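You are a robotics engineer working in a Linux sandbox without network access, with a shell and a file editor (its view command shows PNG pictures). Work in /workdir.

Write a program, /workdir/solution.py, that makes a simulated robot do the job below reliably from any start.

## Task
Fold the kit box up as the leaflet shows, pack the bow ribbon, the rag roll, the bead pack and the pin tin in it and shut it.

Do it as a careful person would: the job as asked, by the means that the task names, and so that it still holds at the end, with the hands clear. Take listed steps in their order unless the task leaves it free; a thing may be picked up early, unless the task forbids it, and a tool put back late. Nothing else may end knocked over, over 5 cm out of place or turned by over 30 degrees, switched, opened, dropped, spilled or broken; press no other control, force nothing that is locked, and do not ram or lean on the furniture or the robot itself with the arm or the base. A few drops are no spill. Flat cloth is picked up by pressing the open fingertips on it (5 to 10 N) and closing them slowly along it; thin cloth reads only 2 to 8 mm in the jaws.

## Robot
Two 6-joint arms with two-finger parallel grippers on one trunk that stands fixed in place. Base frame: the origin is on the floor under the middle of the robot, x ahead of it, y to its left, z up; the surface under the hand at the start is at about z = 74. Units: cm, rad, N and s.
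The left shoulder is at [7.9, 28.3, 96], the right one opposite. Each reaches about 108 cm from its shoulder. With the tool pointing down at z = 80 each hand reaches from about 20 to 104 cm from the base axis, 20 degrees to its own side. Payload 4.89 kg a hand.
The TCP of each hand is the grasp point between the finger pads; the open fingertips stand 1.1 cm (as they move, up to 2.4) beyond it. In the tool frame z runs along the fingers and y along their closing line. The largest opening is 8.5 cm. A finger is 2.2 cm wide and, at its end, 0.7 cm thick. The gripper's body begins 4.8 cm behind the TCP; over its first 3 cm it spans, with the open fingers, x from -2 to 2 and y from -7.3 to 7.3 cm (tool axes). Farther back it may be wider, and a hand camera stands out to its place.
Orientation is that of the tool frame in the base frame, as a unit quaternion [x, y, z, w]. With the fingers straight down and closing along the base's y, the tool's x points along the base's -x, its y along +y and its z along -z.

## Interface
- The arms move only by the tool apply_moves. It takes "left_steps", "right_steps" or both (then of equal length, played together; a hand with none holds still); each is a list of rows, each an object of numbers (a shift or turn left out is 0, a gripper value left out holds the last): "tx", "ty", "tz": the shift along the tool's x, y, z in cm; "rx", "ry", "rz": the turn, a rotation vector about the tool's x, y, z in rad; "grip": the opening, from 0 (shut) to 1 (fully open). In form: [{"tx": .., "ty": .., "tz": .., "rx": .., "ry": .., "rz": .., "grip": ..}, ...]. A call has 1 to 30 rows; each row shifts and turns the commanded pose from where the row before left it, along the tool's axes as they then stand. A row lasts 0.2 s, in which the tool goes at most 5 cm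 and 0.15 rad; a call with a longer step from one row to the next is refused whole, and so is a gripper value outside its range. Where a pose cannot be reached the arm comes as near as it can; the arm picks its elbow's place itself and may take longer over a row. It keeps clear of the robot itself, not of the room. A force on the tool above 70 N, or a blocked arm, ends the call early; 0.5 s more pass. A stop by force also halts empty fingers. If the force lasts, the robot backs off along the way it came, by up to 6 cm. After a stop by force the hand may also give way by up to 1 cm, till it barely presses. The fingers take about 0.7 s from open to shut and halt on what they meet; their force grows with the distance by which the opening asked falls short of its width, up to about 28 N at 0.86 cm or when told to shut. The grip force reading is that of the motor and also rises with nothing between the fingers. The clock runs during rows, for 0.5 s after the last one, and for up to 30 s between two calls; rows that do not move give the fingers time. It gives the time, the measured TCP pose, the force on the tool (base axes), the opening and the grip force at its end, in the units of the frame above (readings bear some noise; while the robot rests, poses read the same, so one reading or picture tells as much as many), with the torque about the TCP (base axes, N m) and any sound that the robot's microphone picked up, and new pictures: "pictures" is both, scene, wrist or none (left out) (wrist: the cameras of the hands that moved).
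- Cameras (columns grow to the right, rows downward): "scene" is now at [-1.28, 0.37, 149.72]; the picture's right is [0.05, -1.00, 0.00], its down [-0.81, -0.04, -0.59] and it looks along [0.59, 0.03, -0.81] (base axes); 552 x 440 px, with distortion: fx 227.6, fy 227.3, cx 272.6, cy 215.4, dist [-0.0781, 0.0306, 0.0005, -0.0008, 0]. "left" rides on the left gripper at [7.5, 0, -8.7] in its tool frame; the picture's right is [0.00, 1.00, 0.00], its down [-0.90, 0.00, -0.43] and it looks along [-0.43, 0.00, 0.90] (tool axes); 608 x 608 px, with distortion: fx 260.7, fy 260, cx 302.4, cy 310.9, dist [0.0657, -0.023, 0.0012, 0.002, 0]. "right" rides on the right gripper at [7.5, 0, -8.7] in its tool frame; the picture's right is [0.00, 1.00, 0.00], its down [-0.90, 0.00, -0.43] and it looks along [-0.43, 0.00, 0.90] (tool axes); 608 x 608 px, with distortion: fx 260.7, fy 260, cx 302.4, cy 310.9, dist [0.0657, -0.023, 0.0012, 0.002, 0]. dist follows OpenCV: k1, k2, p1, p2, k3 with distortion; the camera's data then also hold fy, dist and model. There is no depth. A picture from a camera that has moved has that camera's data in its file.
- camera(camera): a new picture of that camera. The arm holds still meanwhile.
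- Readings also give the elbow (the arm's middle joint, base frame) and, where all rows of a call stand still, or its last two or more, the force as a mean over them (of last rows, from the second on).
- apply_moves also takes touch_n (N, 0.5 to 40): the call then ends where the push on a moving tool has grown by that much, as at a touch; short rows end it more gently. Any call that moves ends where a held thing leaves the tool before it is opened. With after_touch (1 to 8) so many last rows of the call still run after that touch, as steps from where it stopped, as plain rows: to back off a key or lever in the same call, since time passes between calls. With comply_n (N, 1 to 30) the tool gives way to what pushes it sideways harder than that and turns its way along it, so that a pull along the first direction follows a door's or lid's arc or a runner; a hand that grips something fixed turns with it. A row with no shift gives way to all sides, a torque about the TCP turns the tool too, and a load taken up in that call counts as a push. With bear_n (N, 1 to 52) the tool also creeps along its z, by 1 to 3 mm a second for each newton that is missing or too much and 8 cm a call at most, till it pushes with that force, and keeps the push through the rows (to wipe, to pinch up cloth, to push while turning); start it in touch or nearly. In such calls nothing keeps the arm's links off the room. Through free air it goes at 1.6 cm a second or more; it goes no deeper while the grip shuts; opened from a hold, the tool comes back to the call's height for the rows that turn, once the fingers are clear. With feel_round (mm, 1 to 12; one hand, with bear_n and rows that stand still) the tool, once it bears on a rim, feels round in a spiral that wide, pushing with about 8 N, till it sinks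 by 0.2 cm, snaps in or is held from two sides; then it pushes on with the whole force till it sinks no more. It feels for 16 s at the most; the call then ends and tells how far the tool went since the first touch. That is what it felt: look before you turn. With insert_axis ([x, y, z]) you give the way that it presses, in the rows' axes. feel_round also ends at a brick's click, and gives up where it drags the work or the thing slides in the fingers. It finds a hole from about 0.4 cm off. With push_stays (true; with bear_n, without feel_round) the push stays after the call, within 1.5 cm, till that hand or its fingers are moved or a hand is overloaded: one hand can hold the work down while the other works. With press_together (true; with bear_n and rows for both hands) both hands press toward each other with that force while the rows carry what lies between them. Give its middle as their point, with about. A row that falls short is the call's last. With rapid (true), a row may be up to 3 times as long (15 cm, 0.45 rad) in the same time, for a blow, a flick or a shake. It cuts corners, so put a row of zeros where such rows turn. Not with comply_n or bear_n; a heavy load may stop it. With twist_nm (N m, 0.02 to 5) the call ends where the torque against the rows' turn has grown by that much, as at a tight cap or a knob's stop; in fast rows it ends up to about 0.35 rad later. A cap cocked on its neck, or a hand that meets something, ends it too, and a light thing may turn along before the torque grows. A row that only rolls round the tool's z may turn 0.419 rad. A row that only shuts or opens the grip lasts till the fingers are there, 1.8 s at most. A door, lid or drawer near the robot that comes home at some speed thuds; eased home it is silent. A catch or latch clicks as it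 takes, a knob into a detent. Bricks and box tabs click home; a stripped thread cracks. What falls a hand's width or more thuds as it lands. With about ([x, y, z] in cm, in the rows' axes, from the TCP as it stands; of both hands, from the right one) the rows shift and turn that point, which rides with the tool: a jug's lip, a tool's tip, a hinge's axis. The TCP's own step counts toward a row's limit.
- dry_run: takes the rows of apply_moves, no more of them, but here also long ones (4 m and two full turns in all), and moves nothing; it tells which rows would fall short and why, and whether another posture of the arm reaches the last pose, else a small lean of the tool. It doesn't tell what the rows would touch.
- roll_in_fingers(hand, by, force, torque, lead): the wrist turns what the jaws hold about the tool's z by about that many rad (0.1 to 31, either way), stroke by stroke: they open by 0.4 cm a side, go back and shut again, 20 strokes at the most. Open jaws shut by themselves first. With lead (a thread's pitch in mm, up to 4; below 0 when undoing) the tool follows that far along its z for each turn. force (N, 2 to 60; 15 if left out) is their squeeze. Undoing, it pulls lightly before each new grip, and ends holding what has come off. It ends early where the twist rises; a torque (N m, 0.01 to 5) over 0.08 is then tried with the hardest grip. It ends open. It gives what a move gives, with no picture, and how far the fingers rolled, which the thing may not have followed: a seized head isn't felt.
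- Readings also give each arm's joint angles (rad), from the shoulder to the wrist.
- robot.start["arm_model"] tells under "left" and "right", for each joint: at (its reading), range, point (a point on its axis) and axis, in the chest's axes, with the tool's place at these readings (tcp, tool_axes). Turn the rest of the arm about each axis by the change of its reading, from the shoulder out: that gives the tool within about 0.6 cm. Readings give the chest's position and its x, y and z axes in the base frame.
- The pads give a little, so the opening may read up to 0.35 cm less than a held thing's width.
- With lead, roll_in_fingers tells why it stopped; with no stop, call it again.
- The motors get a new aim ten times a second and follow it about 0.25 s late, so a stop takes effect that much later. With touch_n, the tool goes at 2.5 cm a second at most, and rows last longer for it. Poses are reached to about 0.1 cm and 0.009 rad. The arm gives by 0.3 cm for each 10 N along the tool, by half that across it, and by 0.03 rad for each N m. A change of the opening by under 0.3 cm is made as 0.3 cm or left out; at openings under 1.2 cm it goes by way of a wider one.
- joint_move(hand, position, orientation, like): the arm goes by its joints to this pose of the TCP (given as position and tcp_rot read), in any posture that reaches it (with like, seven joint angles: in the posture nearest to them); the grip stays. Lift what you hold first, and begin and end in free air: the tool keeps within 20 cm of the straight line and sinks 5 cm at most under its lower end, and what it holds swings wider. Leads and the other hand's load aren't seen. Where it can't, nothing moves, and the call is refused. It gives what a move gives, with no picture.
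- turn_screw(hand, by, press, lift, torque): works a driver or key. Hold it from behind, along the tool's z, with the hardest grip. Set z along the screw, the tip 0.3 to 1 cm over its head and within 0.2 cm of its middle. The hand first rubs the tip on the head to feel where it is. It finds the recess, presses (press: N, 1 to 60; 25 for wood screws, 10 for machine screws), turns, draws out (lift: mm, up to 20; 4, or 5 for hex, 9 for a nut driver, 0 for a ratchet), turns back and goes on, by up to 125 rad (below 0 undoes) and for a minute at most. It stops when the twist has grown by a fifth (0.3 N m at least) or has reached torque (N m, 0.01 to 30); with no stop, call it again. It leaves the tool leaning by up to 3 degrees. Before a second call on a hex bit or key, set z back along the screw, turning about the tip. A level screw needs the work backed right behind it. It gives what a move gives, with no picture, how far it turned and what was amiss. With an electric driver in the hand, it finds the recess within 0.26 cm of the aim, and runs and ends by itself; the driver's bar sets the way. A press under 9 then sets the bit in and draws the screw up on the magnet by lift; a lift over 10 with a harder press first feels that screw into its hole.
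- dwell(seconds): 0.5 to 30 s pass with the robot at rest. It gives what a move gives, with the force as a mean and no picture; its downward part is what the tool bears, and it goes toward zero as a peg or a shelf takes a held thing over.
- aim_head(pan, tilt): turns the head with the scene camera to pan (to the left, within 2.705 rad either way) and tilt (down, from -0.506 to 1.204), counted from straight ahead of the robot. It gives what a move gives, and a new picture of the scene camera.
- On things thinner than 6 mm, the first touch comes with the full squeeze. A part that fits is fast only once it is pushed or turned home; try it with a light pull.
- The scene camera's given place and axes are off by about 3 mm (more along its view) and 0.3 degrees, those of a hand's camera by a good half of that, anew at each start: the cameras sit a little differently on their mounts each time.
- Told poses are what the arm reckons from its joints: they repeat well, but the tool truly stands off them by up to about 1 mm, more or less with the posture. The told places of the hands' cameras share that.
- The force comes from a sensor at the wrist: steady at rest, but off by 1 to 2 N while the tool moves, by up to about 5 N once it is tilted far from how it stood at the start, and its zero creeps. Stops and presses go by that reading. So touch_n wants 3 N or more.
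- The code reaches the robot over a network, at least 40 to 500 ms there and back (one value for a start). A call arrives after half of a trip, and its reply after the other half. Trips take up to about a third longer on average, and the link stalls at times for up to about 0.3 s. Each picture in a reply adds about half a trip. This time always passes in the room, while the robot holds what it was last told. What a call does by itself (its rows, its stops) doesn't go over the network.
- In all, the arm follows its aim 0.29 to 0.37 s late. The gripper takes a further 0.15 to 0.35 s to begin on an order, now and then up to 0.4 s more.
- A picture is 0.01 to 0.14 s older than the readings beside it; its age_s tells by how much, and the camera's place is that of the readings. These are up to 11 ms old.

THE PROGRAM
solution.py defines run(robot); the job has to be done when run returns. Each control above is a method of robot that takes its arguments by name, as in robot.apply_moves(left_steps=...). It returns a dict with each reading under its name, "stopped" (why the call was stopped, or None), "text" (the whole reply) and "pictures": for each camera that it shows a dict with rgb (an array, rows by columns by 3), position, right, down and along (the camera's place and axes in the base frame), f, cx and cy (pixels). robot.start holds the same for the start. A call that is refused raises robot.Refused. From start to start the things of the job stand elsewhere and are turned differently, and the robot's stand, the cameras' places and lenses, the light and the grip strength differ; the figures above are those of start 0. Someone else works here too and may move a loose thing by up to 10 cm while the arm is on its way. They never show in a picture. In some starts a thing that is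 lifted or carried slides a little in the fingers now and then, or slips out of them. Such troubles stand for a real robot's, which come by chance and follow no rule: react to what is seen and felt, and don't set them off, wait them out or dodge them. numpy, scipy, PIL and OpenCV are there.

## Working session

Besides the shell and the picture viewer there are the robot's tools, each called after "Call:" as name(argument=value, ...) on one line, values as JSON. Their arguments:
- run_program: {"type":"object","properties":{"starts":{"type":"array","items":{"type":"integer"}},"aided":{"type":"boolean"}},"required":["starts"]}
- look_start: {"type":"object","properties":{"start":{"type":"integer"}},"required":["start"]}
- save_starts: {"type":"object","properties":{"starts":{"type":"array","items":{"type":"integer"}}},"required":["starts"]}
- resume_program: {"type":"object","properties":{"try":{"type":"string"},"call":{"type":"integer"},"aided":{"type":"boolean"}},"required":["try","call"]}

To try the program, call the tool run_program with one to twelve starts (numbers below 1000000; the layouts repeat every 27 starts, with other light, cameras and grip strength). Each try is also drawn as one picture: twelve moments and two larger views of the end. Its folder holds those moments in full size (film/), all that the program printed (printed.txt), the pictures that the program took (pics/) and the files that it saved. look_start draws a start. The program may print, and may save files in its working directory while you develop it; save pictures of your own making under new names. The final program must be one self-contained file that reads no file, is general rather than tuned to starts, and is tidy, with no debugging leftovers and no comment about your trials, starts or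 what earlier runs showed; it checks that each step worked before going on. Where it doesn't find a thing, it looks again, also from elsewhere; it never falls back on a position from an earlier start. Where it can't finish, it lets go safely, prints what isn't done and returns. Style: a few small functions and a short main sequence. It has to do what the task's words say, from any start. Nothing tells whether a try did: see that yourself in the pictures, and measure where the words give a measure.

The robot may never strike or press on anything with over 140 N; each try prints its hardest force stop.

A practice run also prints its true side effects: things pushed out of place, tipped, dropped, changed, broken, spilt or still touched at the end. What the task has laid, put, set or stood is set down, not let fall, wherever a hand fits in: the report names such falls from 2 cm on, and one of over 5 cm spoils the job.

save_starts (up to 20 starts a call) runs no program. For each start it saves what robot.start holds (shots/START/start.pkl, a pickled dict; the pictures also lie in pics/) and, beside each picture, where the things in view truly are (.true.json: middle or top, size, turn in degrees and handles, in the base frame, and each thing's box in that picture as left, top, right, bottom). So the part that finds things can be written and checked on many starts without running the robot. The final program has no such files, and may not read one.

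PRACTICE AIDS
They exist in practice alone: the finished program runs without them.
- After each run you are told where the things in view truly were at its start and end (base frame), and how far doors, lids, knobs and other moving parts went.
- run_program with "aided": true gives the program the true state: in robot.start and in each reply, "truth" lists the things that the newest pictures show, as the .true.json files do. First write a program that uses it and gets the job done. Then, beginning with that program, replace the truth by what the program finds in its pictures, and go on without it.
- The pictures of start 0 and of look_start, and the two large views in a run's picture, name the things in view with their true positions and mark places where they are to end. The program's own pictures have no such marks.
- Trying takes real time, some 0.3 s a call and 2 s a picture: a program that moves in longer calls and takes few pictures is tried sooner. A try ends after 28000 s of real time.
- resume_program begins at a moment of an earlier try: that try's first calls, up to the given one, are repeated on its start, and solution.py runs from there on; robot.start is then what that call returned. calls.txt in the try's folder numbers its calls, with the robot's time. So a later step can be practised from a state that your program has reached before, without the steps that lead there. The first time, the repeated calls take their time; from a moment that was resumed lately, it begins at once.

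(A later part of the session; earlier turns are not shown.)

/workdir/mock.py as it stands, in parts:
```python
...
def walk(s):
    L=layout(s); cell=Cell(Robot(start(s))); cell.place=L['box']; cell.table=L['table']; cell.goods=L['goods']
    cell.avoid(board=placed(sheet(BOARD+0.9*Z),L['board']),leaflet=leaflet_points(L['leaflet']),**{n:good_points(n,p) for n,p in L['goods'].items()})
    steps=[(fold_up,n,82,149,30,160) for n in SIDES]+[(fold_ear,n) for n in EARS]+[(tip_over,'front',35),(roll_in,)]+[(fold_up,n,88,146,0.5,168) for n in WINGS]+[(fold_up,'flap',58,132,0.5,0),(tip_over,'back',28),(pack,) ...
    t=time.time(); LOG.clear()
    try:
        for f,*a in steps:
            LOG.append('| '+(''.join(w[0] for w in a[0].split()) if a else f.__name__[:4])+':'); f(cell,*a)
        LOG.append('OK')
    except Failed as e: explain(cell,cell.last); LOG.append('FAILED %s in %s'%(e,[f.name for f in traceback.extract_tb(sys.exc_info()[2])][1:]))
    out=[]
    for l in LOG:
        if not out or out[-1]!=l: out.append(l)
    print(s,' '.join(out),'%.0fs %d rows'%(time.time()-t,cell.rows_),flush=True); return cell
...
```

Call:
resume_program(try="081_start30", call=263, aided=true)

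```text
start 30: the program ran to its end; ended at 940 s after 42 calls; force stops 0; side effects: none; picture: runs/082_start30/film.png
truly, at the start (base frame, cm): kit box middle [75.6, -17.0, 74.1], turned -137.0 degrees; bow ribbon middle [47.7, 0.0, 76.1], turned -53.0 degrees; kit box inside top [75.8, -17.1, 74.3], turned -137.0 degrees; rag roll middle [54.5, 5.1, 76.2], turned -53.0 degrees; bead pack middle [61.1, 10.0, 76.1], turned -53.0 degrees; pin tin middle [67.7, 14.9, 76.0], turned -53.0 degrees; kit box right front ear middle [58.3, -17.1, 74.1], turned to -0.0 degrees (shut 90.0, open 0.0); goods board middle [57.7, 7.5, 74.4], turned -53.0 degrees; kit box right side middle [66.3, -25.7, 74.1], turned to 0.0 degrees (shut 90.0, open 0.0); kit box front wall middle [67.6, -8.3, 74.1], turned to -0.0 degrees (shut 90.0, open 0.0); kit box wall top middle [65.5, -6.1, 74.1], turned to -0.0 degrees (shut 90.0, open 0.0); kit box inner wall middle [63.5, -4.0, 74.1], turned to -0.0 degrees (shut 90.0, open 0.0); kit box right back ear middle [74.3, -34.3, 74.1], turned to 0.0 degrees (shut 90.0, open 0.0); kit box back wall middle [83.7, -25.6, 74.1], turned to -0.0 degrees (shut 90.0, open 0.0); kit box left front ear middle [77.0, 0.4, 74.1], turned to -0.0 degrees (shut 90.0, open 0.0); kit box left side middle [85.0, -8.2, 74.1], turned to 0.0 degrees (shut 90.0, open 0.0)
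truly, at the end (base frame, cm): kit box middle [72.2, -18.0, 74.2], turned -141.0 degrees; bow ribbon middle [47.7, 0.0, 76.1], turned -53.0 degrees; kit box inside top [72.3, -18.1, 74.3], turned -141.0 degrees; rag roll middle [54.5, 5.1, 76.2], turned -53.0 degrees; bead pack middle [61.1, 10.0, 76.1], turned -53.0 degrees; pin tin middle [67.7, 14.9, 76.0], turned -53.0 degrees; kit box lid middle [86.7, -36.0, 74.1], turned to 0.0 degrees (shut 90.0, open 0.0); kit box right lid wing middle [77.7, -43.7, 74.2], turned to 0.4 degrees (shut 90.0, open 0.0); kit box right back ear middle [72.0, -29.3, 76.8], turned to 92.6 degrees (shut 90.0, open 0.0); kit box back wall middle [79.6, -27.2, 74.2], turned to -0.0 degrees (shut 90.0, open 0.0); kit box left lid wing middle [94.8, -29.9, 76.2], turned to 78.7 degrees (shut 90.0, open 0.0); kit box lid flap middle [93.5, -44.4, 74.2], turned to 0.3 degrees (shut 90.0, open 0.0); kit box left back ear middle [83.3, -20.2, 76.8], turned to 92.3 degrees (shut 90.0, open 0.0); kit box right side middle [64.2, -24.4, 76.8], turned to 89.1 degrees (shut 90.0, open 0.0); kit box left side middle [80.1, -11.6, 76.8], turned to 89.1 degrees (shut 90.0, open 0.0); kit box wall top middle [66.6, -11.1, 79.5], turned to 87.8 degrees (shut 90.0, open 0.0)
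truly, parts that move: kit box right front ear turns from 90 (shut) to 0 (open) degrees: -0 at the start, -22.5 to 157.5 on the way, 89.6 at the end; kit box right side turns from 90 (shut) to 0 (open) degrees: 0 at the start, 0 to 145.7 on the way, 89.1 at the end; kit box front wall turns from 90 (shut) to 0 (open) degrees: -0 at the start, -1.5 to 90.8 on the way, 89.5 at the end; kit box wall top turns from 90 (shut) to 0 (open) degrees: -0 at the start, -0.4 to 92 on the way, 87.8 at the end; kit box inner wall turns from 90 (shut) to 0 (open) degrees: -0 at the start, -0 to 109.2 on the way, 91.5 at the end; kit box right back ear turns from 90 (shut) to 0 (open) degrees: 0 at the start, -22.8 to 157.5 on the way, 92.6 at the end; kit box back wall turns from 90 (shut) to 0 (open) degrees: -0 at the start, -1.8 to 0.5 on the way, -0 at the end; kit box left front ear turns from 90 (shut) to 0 (open) degrees: -0 at the start, -21.9 to 157 on the way, 89.6 at the end
```

Call:
resume_program(try="081_start34", call=462, aided=true)

```text
start 34: the program ran to its end; ended at 1519 s after 61 calls; force stops 1, the hardest at 70 N; side effects: none; picture: runs/083_start34/film.png
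truly, at the start (base frame, cm): kit box middle [34.6, -58.5, 74.1], turned -174.0 degrees; bow ribbon middle [28.7, -23.3, 76.1], turned -95.0 degrees; kit box inside top [34.6, -58.6, 74.3], turned -174.0 degrees; rag roll middle [37.1, -24.0, 76.2], turned -95.0 degrees; bead pack middle [45.3, -24.7, 76.1], turned -95.0 degrees; pin tin middle [53.6, -25.4, 76.0], turned -95.0 degrees; kit box left side middle [47.4, -57.2, 74.1], turned to 0.0 degrees (shut 90.0, open 0.0); kit box front wall middle [33.5, -46.7, 74.1], turned to -0.0 degrees (shut 90.0, open 0.0); kit box left front ear middle [46.2, -45.5, 74.1], turned to -0.0 degrees (shut 90.0, open 0.0); kit box wall top middle [33.2, -43.7, 74.1], turned to -0.0 degrees (shut 90.0, open 0.0); kit box back wall middle [35.8, -70.2, 74.1], turned to -0.0 degrees (shut 90.0, open 0.0); goods board middle [41.1, -24.4, 74.4], turned -95.0 degrees; kit box left back ear middle [48.5, -68.9, 74.1], turned to 0.0 degrees (shut 90.0, open 0.0); kit box inner wall middle [32.9, -40.8, 74.1], turned to -0.0 degrees (shut 90.0, open 0.0); kit box right side middle [21.9, -59.7, 74.1], turned to 0.0 degrees (shut 90.0, open 0.0); kit box right front ear middle [20.8, -48.0, 74.1], turned to -0.0 degrees (shut 90.0, open 0.0)
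truly, at the end (base frame, cm): kit box middle [45.7, -54.3, 74.1], turned 169.0 degrees; bow ribbon middle [28.7, -22.1, 76.1], turned -93.0 degrees; kit box inside top [45.7, -54.4, 74.3], turned 169.0 degrees; rag roll middle [37.1, -22.6, 76.2], turned -94.0 degrees; bead pack middle [45.3, -23.1, 76.1], turned -94.0 degrees; pin tin middle [53.6, -23.7, 76.0], turned -94.0 degrees; kit box wall top middle [47.4, -45.6, 79.5], turned to 88.9 degrees (shut 90.0, open 0.0); kit box inner wall middle [47.3, -45.9, 76.9], turned to 90.3 degrees (shut 90.0, open 0.0); kit box front wall middle [47.4, -45.2, 76.8], turned to 89.5 degrees (shut 90.0, open 0.0); kit box left front ear middle [54.5, -46.9, 76.8], turned to 89.6 degrees (shut 90.0, open 0.0); kit box left side middle [55.7, -56.2, 76.8], turned to 89.2 degrees (shut 90.0, open 0.0); kit box right side middle [35.7, -52.4, 76.8], turned to 89.1 degrees (shut 90.0, open 0.0); kit box right back ear middle [36.9, -61.5, 76.8], turned to 91.5 degrees (shut 90.0, open 0.0); kit box left back ear middle [51.2, -64.3, 76.8], turned to 90.3 degrees (shut 90.0, open 0.0); kit box back wall middle [43.5, -65.8, 74.8], turned to 14.8 degrees (shut 90.0, open 0.0); box leaflet middle [71.4, -65.3, 87.3], turned -106.0 degrees
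truly, parts that move: kit box left side turns from 90 (shut) to 0 (open) degrees: 0 at the start, 0 to 147.2 on the way, 89.2 at the end; kit box front wall turns from 90 (shut) to 0 (open) degrees: -0 at the start, -3.7 to 91.1 on the way, 89.5 at the end; kit box left front ear turns from 90 (shut) to 0 (open) degrees: -0 at the start, -26.8 to 157.3 on the way, 89.6 at the end; kit box wall top turns from 90 (shut) to 0 (open) degrees: -0 at the start, -0.4 to 92.4 on the way, 88.9 at the end; kit box back wall turns from 90 (shut) to 0 (open) degrees: -0 at the start, -2.9 to 55.4 on the way, 14.8 at the end; kit box left back ear turns from 90 (shut) to 0 (open) degrees: 0 at the start, -27.2 to 156.7 on the way, 90.3 at the end; kit box inner wall turns from 90 (shut) to 0 (open) degrees: -0 at the start, -0 to 108.9 on the way, 90.3 at the end; kit box right side turns from 90 (shut) to 0 (open) degrees: 0 at the start, 0 to 145.8 on the way, 89.1 at the end
```

```bash
cd /workdir; cut -c1-150 runs/082_start30/log.txt | tr -s ' '; cut -c1-170 runs/083_start34/log.txt | tr -s ' '; ls runs/083_start34/pics | grep png | tr '\n' ' '
```

```text
[888] run right room 1.5 cost 0.8
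[892] top 0 [-1.4 0.4 3.5] tq [-1.7 -5.1 2. ] gap 0.00 ff 18 off mm [-0.5 0.3 2.3]
[893] top 1 [-1.7 0.4 3.5] tq [-2.8 -9.4 0. ] gap 0.00 ff 18 off mm [-0.4 0.3 2.2]
[894] top 2 [-1.5 -0.4 3.8] tq [-1. -5.7 0. ] gap 0.00 ff 18 off mm [-0.4 0.3 2.4]
[895] top 3 [-1.8 -0.3 3.6] tq [ 1.1 -4.9 0. ] gap 0.00 ff 19 off mm [-0.4 0.4 2.6]
[895] {'ba': 0, 'li': 0, 'fl': 0, 'ls': 89, 'lw': 85, 'lfe': 90, 'lbe': 92, 'rs': 89, 'rw': 0, 'rbe': 93}
[896] top 4 [-2. 0.4 3.7] tq [-5.6 -9.6 -1. ] gap 0.00 ff 18 off mm [-0.3 0.3 2.5]
[897] top 5 [-1.6 0.1 3.3] tq [-5.2 -6.1 0. ] gap 0.00 ff 22 off mm [-0.1 0.7 2.3]
[898] top 6 [-1.6 -0.2 3.3] tq [ 1.4 -9.1 -2. ] gap 0.00 ff 22 off mm [-0.7 0.5 2.4]
[898] {'ba': 0, 'li': 0, 'fl': 0, 'ls': 89, 'lw': 99, 'lfe': 90, 'lbe': 92, 'rs': 89, 'rw': 0, 'rbe': 93}
[900] top 7 [-1.6 0.7 4.7] tq [ -4.8 -11.7 -2. ] gap 0.00 ff 23 off mm [-0.1 0.4 2.1]
[901] top 8 [-1.9 0.1 3.9] tq [ 0.5 -16.3 -3. ] gap 0.00 ff 22 off mm [-0.8 0.4 2.3]
[902] top 9 [-1.5 1. 2.9] tq [-1.7 -5.1 1. ] gap 0.00 ff 22 off mm [-0.3 0.4 2. ]
[902] {'ba': 0, 'li': 0, 'fl': 0, 'ls': 89, 'lw': 114, 'lfe': 90, 'lbe': 92, 'rs': 89, 'rw': 0, 'rbe': 93}
[911] lw=79 moved 0.2 -0.1 -0.9 
[917] run right room 1.9 cost 0.8
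[920] top 0 [-3.1 -0.3 7.7] tq [ 3.4 -21. -4. ] gap 0.00 ff 18 off mm [-1.2 -0. 4.9]
[921] top 1 [-2.7 -0.5 7.9] tq [ 3.3 -13.2 -2. ] gap 0.00 ff 18 off mm [-1.2 -0. 4.9]
[922] top 2 [-2.6 0.1 7. ] tq [ -7.8 -15.6 -2. ] gap 0.00 ff 18 off mm [-2. 0.2 4.9]
[923] top 3 [-2.1 -0.1 7.9] tq [ 0.9 -9.9 -1. ] gap 0.00 ff 18 off mm [-0.9 -0.2 5.1]
[923] {'ba': 0, 'li': 0, 'fl': 0, 'ls': 89, 'lw': 87, 'lfe': 90, 'lbe': 92, 'rs': 89, 'rw': 0, 'rbe': 93}
[925] top 4 [-2. -0.5 7.2] tq [ -0.6 -16.4 -2. ] gap 0.00 ff 18 off mm [-1.4 0.1 4.8]
[926] top 5 [-1.9 -0.7 6.6] tq [ 6. -19.3 -2. ] gap 0.00 ff 18 off mm [-0.8 0.2 4.3]
[927] top 6 [-1.1 0.9 7.4] tq [ -5.2 -12.6 -2. ] gap 0.00 ff 18 off mm [-0.7 0. 4.1]
[927] {'ba': 0, 'li': 0, 'fl': 0, 'ls': 89, 'lw': 102, 'lfe': 90, 'lbe': 92, 'rs': 89, 'rw': 0, 'rbe': 93}
[928] top 7 [-0.8 0.9 6. ] tq [ -6.6 -12.7 0. ] gap 0.00 ff 18 off mm [-1. 0.2 3.8]
[929] top 8 [-1. 0.8 4.5] tq [ -4.7 -10.4 1. ] gap 0.00 ff 18 off mm [-1.1 0.1 3.7]
[930] top 9 [-0.5 1.2 5.5] tq [ -4. -11. -1.] gap 0.00 ff 18 off mm [-0.6 -0.1 3.2]
[930] {'ba': 0, 'li': 0, 'fl': 0, 'ls': 89, 'lw': 118, 'lfe': 90, 'lbe': 92, 'rs': 89, 'rw': 0, 'rbe': 93}
[940] lw=79 moved 0.2 -0.1 -0.9 
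[1431] run right room 2.5 cost 0.0
[1433] down 0 [-0.4 0.6 0.3] tq [-11.8 -7.3 8. ] gap 8.53 ff 0 off mm [0.5 0.1 0.4]
[1434] down 2 [-0.6 0.5 1.3] tq [-10.1 -11.1 7. ] gap 8.53 ff 0 off mm [0.1 0.2 0.5]
[1436] down 4 [ 1.6 -1.5 14.5] tq [-17.5 -9.5 5. ] gap 8.55 ff 1 off mm [0.1 0.4 6.2]
[1437] down 6 [ 2.9 -2.7 24.2] tq [-25.4 -10.9 3. ] gap 8.60 ff 1 off mm [ 0.2 1.2 10. ]
[1439] stroke 0 [ 1.7 0.8 18.8] tq [-22. -7.3 5. ] gap 7.72 ff 12 off mm [-0.1 2.4 10.2]
[1439] {'fr': 90, 'to': 89, 'in': 90, 'ba': 0, 'li': 0, 'fl': 0, 'ls': 89, 'lw': 93, 'lfe': 90, 'rw': 93}
[1440] stroke 1 [ 1.3 0.6 18.5] tq [-25.6 -10. 6. ] gap 7.72 ff 12 off mm [-0.1 2.4 10.2]
[1441] stroke 2 [ 1.5 0.5 18.4] tq [-25.2 -6.8 6. ] gap 7.72 ff 12 off mm [-0.1 2.4 10.2]
[1441] {'fr': 90, 'to': 89, 'in': 90, 'ba': 0, 'li': 0, 'fl': 0, 'ls': 89, 'lw': 93, 'lfe': 90, 'rw': 93}
[1442] stroke 3 [ 1. 1.7 16.4] tq [-68.9 -7. 7. ] gap 7.72 ff 12 off mm [-0. 2.2 9.4]
[1443] stroke 4 [ 0.7 2.9 16.9] tq [-88.5 -0.6 6. ] gap 7.72 ff 12 off mm [0. 1.8 9.2]
[1444] stroke 5 [ 0.7 1.9 15.8] tq [-81.6 0.7 6. ] gap 7.67 ff 12 off mm [0. 1.5 9. ]
[1445] stroke 6 [ 0.5 1.9 15.4] tq [-78.5 -9.9 5. ] gap 7.75 ff 12 off mm [-0. 1.1 9. ]
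[1446] stroke 7 [ 1.6 2.5 15.6] tq [-83.3 4.5 7. ] gap 7.75 ff 12 off mm [-0. 0.7 8.8]
[1448] stroke 8 [ 0.6 2. 15.6] tq [-77.9 -7.7 5. ] gap 7.75 ff 12 off mm [-0.1 0.5 8.7]
[1448] {'fr': 90, 'to': 89, 'in': 90, 'li': 0, 'fl': 14, 'ls': 89, 'lw': 93, 'lfe': 90, 'rw': 93}
[1449] stroke 9 [-2.4 1. 17.4] tq [-93.9 -14.8 2. ] gap 7.60 ff 13 off mm [0.1 0.8 9. ]
[1450] stroke 10 [ 1.2 2.3 16.4] tq [-82.8 -3.6 5. ] gap 7.55 ff 12 off mm [0. 0.6 8.8]
[1451] stroke 11 [-0.4 2.4 15.3] tq [-84.7 -20.2 3. ] gap 7.55 ff 12 off mm [-0.1 0.3 9. ]
[1452] stroke 12 [-0.5 0.4 16. ] tq [-91.6 -0.2 4. ] gap 7.53 ff 11 off mm [-0.1 0.2 8.7]
[1454] stroke 13 [ 0.5 1.8 17.9] tq [-79.5 -10.1 3. ] gap 7.33 ff 13 off mm [-0.1 0.5 8.9]
[1455] stroke 14 [ 1. 1.8 16.5] tq [-71.8 -2.5 0. ] gap 7.28 ff 12 off mm [-0. 0.4 8.9]
[1456] stroke 15 [ 1.3 0.9 15.9] tq [-67.7 -7.8 1. ] gap 7.28 ff 10 off mm [-0.1 0.1 8.9]
[1458] stroke 16 [-0.7 5.8 12.3] tq [-31.3 -12.1 2. ] gap 7.08 ff 10 off mm [-0.1 2. 7.4]
[1458] {'fr': 90, 'to': 89, 'in': 90, 'li': 0, 'fl': 32, 'ls': 89, 'lw': 93, 'lfe': 90, 'rw': 93}
[1468] fl=13 moved -0.1 -0.3 -0.1 
[1479] run right room 2.5 cost 0.0
[1484] tip 0 [-0.7 0.3 1.2] tq [ 6.8 -3.8 3. ] gap 0.28 ff 16 off mm [-0.7 0.6 -0.2]
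[1484] {'fr': 90, 'to': 89, 'in': 90, 'ba': 3, 'ls': 89, 'lw': 93, 'lfe': 90, 'lbe': 90, 'rs': 89, 'rbe': 92}
[1485] tip 2 [ 0.3 -0.6 1.2] tq [13.9 -3.4 -3. ] gap 0.33 ff 16 off mm [-0.9 0.8 0. ]
[1486] tip 4 [-0.2 -0.5 1.4] tq [10. -4.2 1. ] gap 0.28 ff 16 off mm [-0.8 0.8 0. ]
[1488] tip 6 [-0.1 -1.2 1.7] tq [19.6 3.8 4. ] gap 0.28 ff 16 off mm [-0.5 0.4 0. ]
[1488] {'fr': 90, 'to': 89, 'in': 90, 'ba': 14, 'ls': 89, 'lw': 93, 'lfe': 90, 'lbe': 90, 'rbe': 92}
[1489] tip 8 [-0. -1.3 1.8] tq [22.5 -0.8 1. ] gap 0.33 ff 16 off mm [-0.6 0.3 -0.2]
[1490] tip 10 [ 0.2 -0.6 1.8] tq [14.9 -3.3 -2. ] gap 0.33 ff 16 off mm [-1.1 0.3 -0.1]
[1492] tip 12 [ 0.2 -1.4 2. ] tq [26.2 -9.2 6. ] gap 0.28 ff 16 off mm [-1.3 0.9 -0.4]
[1492] {'fr': 90, 'to': 89, 'in': 90, 'ba': 16, 'ls': 89, 'lw': 93, 'lfe': 90, 'lbe': 90, 'rbe': 92}
[1493] tip 14 [-0.8 -0.9 2. ] tq [ 15.4 -16.4 2. ] gap 0.33 ff 16 off mm [-1.3 -0. -0.3]
[1494] tip 16 [-0.8 -1.7 3.1] tq [ 26.8 -12.2 6. ] gap 0.33 ff 16 off mm [-1.3 0.7 -0.5]
[1495] tip 18 [-0.2 -2. 2.9] tq [19.9 -8.4 -3. ] gap 0.33 ff 16 off mm [-1.1 0.5 0.1]
[1495] {'fr': 90, 'to': 89, 'in': 90, 'ba': 36, 'ls': 89, 'lw': 93, 'lfe': 90, 'lbe': 90, 'rbe': 92}
[1497] tip 20 [ 1.1 -3.6 9.5] tq [ 11.9 -14. 2. ] gap 0.33 ff 16 off mm [-1.1 0.3 3. ]
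[1498] tip 22 [ 0.7 -3.5 17.8] tq [-18.8 -18.9 5. ] gap 0.33 ff 16 off mm [-1.3 0.5 5.7]
[1499] tip 24 [ 0.7 -2.9 19. ] tq [ -8.4 -14.8 5. ] gap 0.33 ff 16 off mm [-1.4 1. 5.7]
[1499] {'fr': 90, 'to': 89, 'in': 90, 'ba': 55, 'li': 0, 'ls': 89, 'lw': 93, 'lfe': 90, 'lbe': 90, 'rbe': 92}
[1519] ba=15 li=-2 moved -0.4 -0.3 0.1 
522_right.png 529_right.png 532_right.png 539_right.png 548_right.png 551_right.png 553_right.png 556_right.png 559_right.png 563_right.png 568_right.png 572_right.png 576_right.png 580_right.png 582_right.png 
```

```bash
cd /workdir && for s in 27 29 31 32 38; do echo == $s; awk '/shut_lid/{p=1} p' runs/081_start$s/log.txt | cut -c1-250 | tr -s ' ' | sed 's/! force //; s/shut_lid //' | tr '\n' ';'; echo; done; echo; grep 'carry' runs/081_start31/log.txt | cut -c1-200 | tr -s ' ' | sed 's/! force //; s/carry //' | tr '\n' ';'; grep -h 'left the tool' runs/081*/log.txt | cut -c1-220 | head; cat mock.py
```

```text
== 27
[1408] left room 1.9 cost 0.0;[1416] right 1059 [-0.4 -0.3 2. ] gap 7.0;[1416] moved -0.0 0.0 0.2 ;[1419] left 1062 [ 1.7 -1.6 1.1] gap 5.2;[1421] right 1063 [-0.7 0.8 0.1] gap 7.0;[1425] left 1064 [ 1.5 -1.9 1.2] gap 4.3;[1433] left 1065 [ 1. -0.8 1.3] gap 5.6;[1434] left 1066 [ 1.5 -0.9 1.2] gap 5.6;[1466] left 1068 [ 1.4 -0.9 -0.3] gap 5.6;[1468] left 1069 [ 1.2 -1.1 -0.3] gap 5.6;[1470] right 1072 [-0.5 -0.4 -0.4] gap 7.0;[1484] ba=88 li=93 fl=87 moved 0.0 -0.1 -0.0 ;
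== 29
[1550] left room 1.9 cost 0.0;[1558] right 1059 [ 1.5 -1.7 0.8] gap 7.0;[1558] moved -0.0 0.0 0.1 ;[1561] left 1062 [-0.6 -0.2 1.3] gap 5.2;[1564] right 1063 [ 1.2 -1. -0.9] gap 7.0;[1568] left 1064 [-0.2 -1.3 1.3] gap 4.3;[1576] left 1065 [-0.4 -0.1 0.8] gap 5.6;[1578] left 1066 [ 0.1 -0.3 1.3] gap 5.6;[1610] left 1068 [ 0.1 0.3 -0.8] gap 5.6;[1612] left 1069 [-0.6 0.8 -0.5] gap 5.6;[1614] right 1072 [ 1.2 -1. -1.3] gap 7.0;[1621] ba=88 li=90 fl=89 moved 0.0 -0.0 0.2 ;
== 31
[1413] left room 1.6 cost 0.0;[1421] right 1059 [ 1.2 -0.2 0.3] gap 7.0;[1421] moved -0.0 0.0 0.1 ;[1424] left 1062 [-0.5 -2.7 0.7] gap 5.2;[1426] right 1063 [ 0.6 -0.5 -1. ] gap 7.0;[1431] left 1064 [-1.4 -3.7 1.3] gap 4.3;[1438] left 1065 [ 0.4 -1.3 0.4] gap 5.6;[1440] left 1066 [ 0.6 -1.5 0.9] gap 5.6;[1472] left 1068 [ 0. -0.9 -1.6] gap 5.5;[1474] left 1069 [ 0.2 -1.4 -1.7] gap 5.5;[1476] right 1072 [ 0.4 -0.6 -1.2] gap 7.0;[1492] li=93 fl=87 moved 0.0 0.1 -0.1 ;
== 32
[1609] left room 1.9 cost 0.0;[1618] right 1059 [-0.5 0.7 2.2] gap 7.0;[1618] moved -0.0 0.0 -0.3 ;[1622] left 1062 [-0.1 -1.8 3.4] gap 5.2;[1624] right 1063 [-0.8 1.8 -0.8] gap 7.0;[1629] left 1064 [-0.6 -3. 3.4] gap 4.3;[1637] left 1065 [-1.1 -1.5 3. ] gap 5.6;[1640] left 1066 [-0. -2.4 3.6] gap 5.5;[1672] left 1068 [-0.6 -1.4 1.1] gap 5.4;[1674] left 1069 [-0.9 -0.6 0.8] gap 5.4;[1676] right 1072 [-0.8 -0.1 -0.3] gap 7.0;[1692] li=91 fl=88 moved 0.0 -0.2 -0.1 ;
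== 38
[1505] left room 0.7 cost 0.0;[1513] right 1059 [ 0.4 -1.4 2. ] gap 7.0;[1513] moved -0.0 0.0 0.2 ;[1516] left 1062 [-0.4 0.8 1.2] gap 5.2;[1519] right 1063 [ 0.1 -0.5 -0.2] gap 7.0;[1522] left 1064 [-1.2 -0.6 1.4] gap 4.4;[1530] left 1065 [-0.6 0.3 1.8] gap 5.6;[1532] left 1066 [-0.5 0.2 1.3] gap 5.6;[1564] left 1068 [-0.9 0.3 0.1] gap 5.6;[1566] left 1069 [-0.9 0.6 -0.2] gap 5.6;[1568] right 1072 [ 0.3 -1.1 -0.6] gap 7.0;[1585] li=91 fl=89 moved 0.0 -0.0 -0.2 ;

[1307] right 1109 [ 0.2 -0.8 -0.7] gap 7.4;[1308] right 1111 [ 0.6 -0.1 -0.8] gap 5.3;[1310] right 1112 [ 0.6 0.1 -1.4] gap 5.3;[1314] right 1114 [ 0.8 -0.8 -0.6] gap 5.3;[1315] right 1115 [ 1. 0.2 -0.7] gap 5.3;[1317] right 1116 [ 0.6 0.3 -1.1] gap 5.3;[1319] right 1118 [ 0.9 -0.1 -1.3] gap 6.4;[1326] right 1109 [ 0.4 -0.2 -0.3] gap 7.2;[1328] right 1111 [ 0.5 -0.5 -1.6] gap 5.2;[1329] right 1112 [ 1.1 -0.6 -0.9] gap 5.2;[1334] right 1114 [ 0.3 -0.3 -0.5] gap 5.2;[1336] right 1115 [ 0.5 -0.4 -0.8] gap 5.2;[1337] right 1116 [ 0.7 -0.1 -0.8] gap 5.2;[1340] right 1118 [ 0.3 -0.2 -1.1] gap 6.2;[1345] right 1109 [-11.3 -9.7 28. ] gap 7.0;[1348] right 1111 [-10.4 -8.5 41.2] gap 3.2;[1349] right 1112 [ 0.7 -0.5 -1.3] gap 2.9;[1352] right 1114 [ 0.3 -0.7 -1.3] gap 2.9;[1353] right 1115 [ 0.6 0.1 -0.3] gap 2.9;[1355] right 1116 [ 0.5 -0.6 -0.3] gap 2.9;[1357] right 1118 [ 0.2 -0.8 -1.2] gap 5.4;[1363] right 1109 [ 0.7 -0.2 -0.8] gap 7.1;[1365] right 1111 [ 0.9 -0.4 -1.5] gap 5.0;[1366] right 1112 [ 1. 0.1 -1.5] gap 5.0;[1371] right 1114 [-0.1 -0.4 -1. ] gap 5.0;[1372] right 1115 [ 1. -0.1 -1.1] gap 5.0;[1374] right 1116 [ 0.3 0.2 -1.2] gap 5.0;[1376] right 1118 [ 0.5 -0.3 -0.7] gap 6.0;"""Offline walk through the whole job with a robot that follows every row."""
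import sys, time, pickle, os, glob, traceback
import numpy as np
src=''.join(open(f).read() for f in sorted(glob.glob('src/[a-f]_*.py')))
exec(compile(src,'all','exec'))
from devutil import truth, start
np.set_printoptions(precision=1, suppress=True)
LOG=[]
class Robot:
    def __init__(s, st): s.start=dict(st); s.start.pop('pictures')
    def dwell(s, seconds): return s.start
def move(self, hand, poses, step=4.5, holding=False, **o):
    sp,j=arm_spheres(hand,poses); ap=apart(sp,arm_spheres(OTHER[hand],[self.aim[OTHER[hand]]])[0]).min()
    fx=(self.fixtures.query(sp[:,4:])[0]-RADII[4:]).min()
    if os.environ.get('DBG') and j.min()<-0.2: print(hand,j,wrist_roll(hand,*stack(poses)))
    if min(j.min(),ap,fx)<-0.2: LOG.append('!%s j%.1f a%.1f f%.1f'%(sys._getframe(2).f_code.co_name,j.min(),ap,fx))
    self.rows_=getattr(self,'rows_',0)+len(list(self.rows(hand,poses,step)))
    self.aim[hand]=poses[-1]; self.reply[hand+'_finger_gap']=0.9; return True
Cell.move=move; Cell.view=lambda self,c: None
measure=lambda cell,views,expected: True
unmoved=lambda cell,hand: True
_slide=slide
def slide(cell,goal):
    LOG.append('slide(%s %d)'%(goal[0][:2]-cell.place[0][:2],goal[1]-cell.place[1])); _slide(cell,goal)
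_approach=approach
def approach(cell,task,*later):
    c=_approach(cell,task,*later); LOG.append('%s%.1f'%(c.hand[0],c.room)); return c
def explain(cell,task):
    for hand in task.hands:
      for h,opts,card in ((hand,task.jobs,task.untouched),(OTHER[hand],task.pins,task.card)):
        rows=[]
        for o in opts:
            P=posed(o.poses,cell.place); sp,room=cell.room(h,P,cell.place,card,task.tips); j=arm_spheres(h,P)[1]
            th=cell.fixtures.query(sp)[0]-RADII; th[:,:4]+=1
            rows.append((room.min(),room,j,th.min(1),th.argmin(1)))
        if rows: print('   ',h,'job' if opts is task.jobs else 'pin','room %s joints %s things %s %s'%max(rows,key=lambda r:r[0])[1:])
_choose=Cell.choose
def choose(self,task,place):
    self.last=task; return _choose(self,task,place)
Cell.choose=choose
def layout(s):
    if not os.path.exists('layouts.pkl'): raise SystemExit('no layouts')
    return pickle.load(open('layouts.pkl','rb'))[s]
def find_goods(cell): return dict(cell.goods)
def walk(s):
    L=layout(s); cell=Cell(Robot(start(s))); cell.place=L['box']; cell.table=L['table']; cell.goods=L['goods']
    cell.avoid(board=placed(sheet(BOARD+0.9*Z),L['board']),leaflet=leaflet_points(L['leaflet']),**{n:good_points(n,p) for n,p in L['goods'].items()})
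    steps=[(fold_up,n,82,149,30,160) for n in SIDES]+[(fold_ear,n) for n in EARS]+[(tip_over,'front',35),(roll_in,)]+[(fold_up,n,88,146,0.5,168) for n in WINGS]+[(fold_up,'flap',58,132,0.5,0),(tip_over,'back',28),(pack,),(raise_lid,),(shut_lid,)]
    t=time.time(); LOG.clear()
    try:
        for f,*a in steps:
            LOG.append('| '+(''.join(w[0] for w in a[0].split()) if a else f.__name__[:4])+':'); f(cell,*a)
        LOG.append('OK')
    except Failed as e: explain(cell,cell.last); LOG.append('FAILED %s in %s'%(e,[f.name for f in traceback.extract_tb(sys.exc_info()[2])][1:]))
    out=[]
    for l in LOG:
        if not out or out[-1]!=l: out.append(l)
    print(s,' '.join(out),'%.0fs %d rows'%(time.time()-t,cell.rows_),flush=True); return cell
if __name__=='__main__':
    for s in (map(int,sys.argv[1:]) if sys.argv[1:] else range(27)): walk(s)
```

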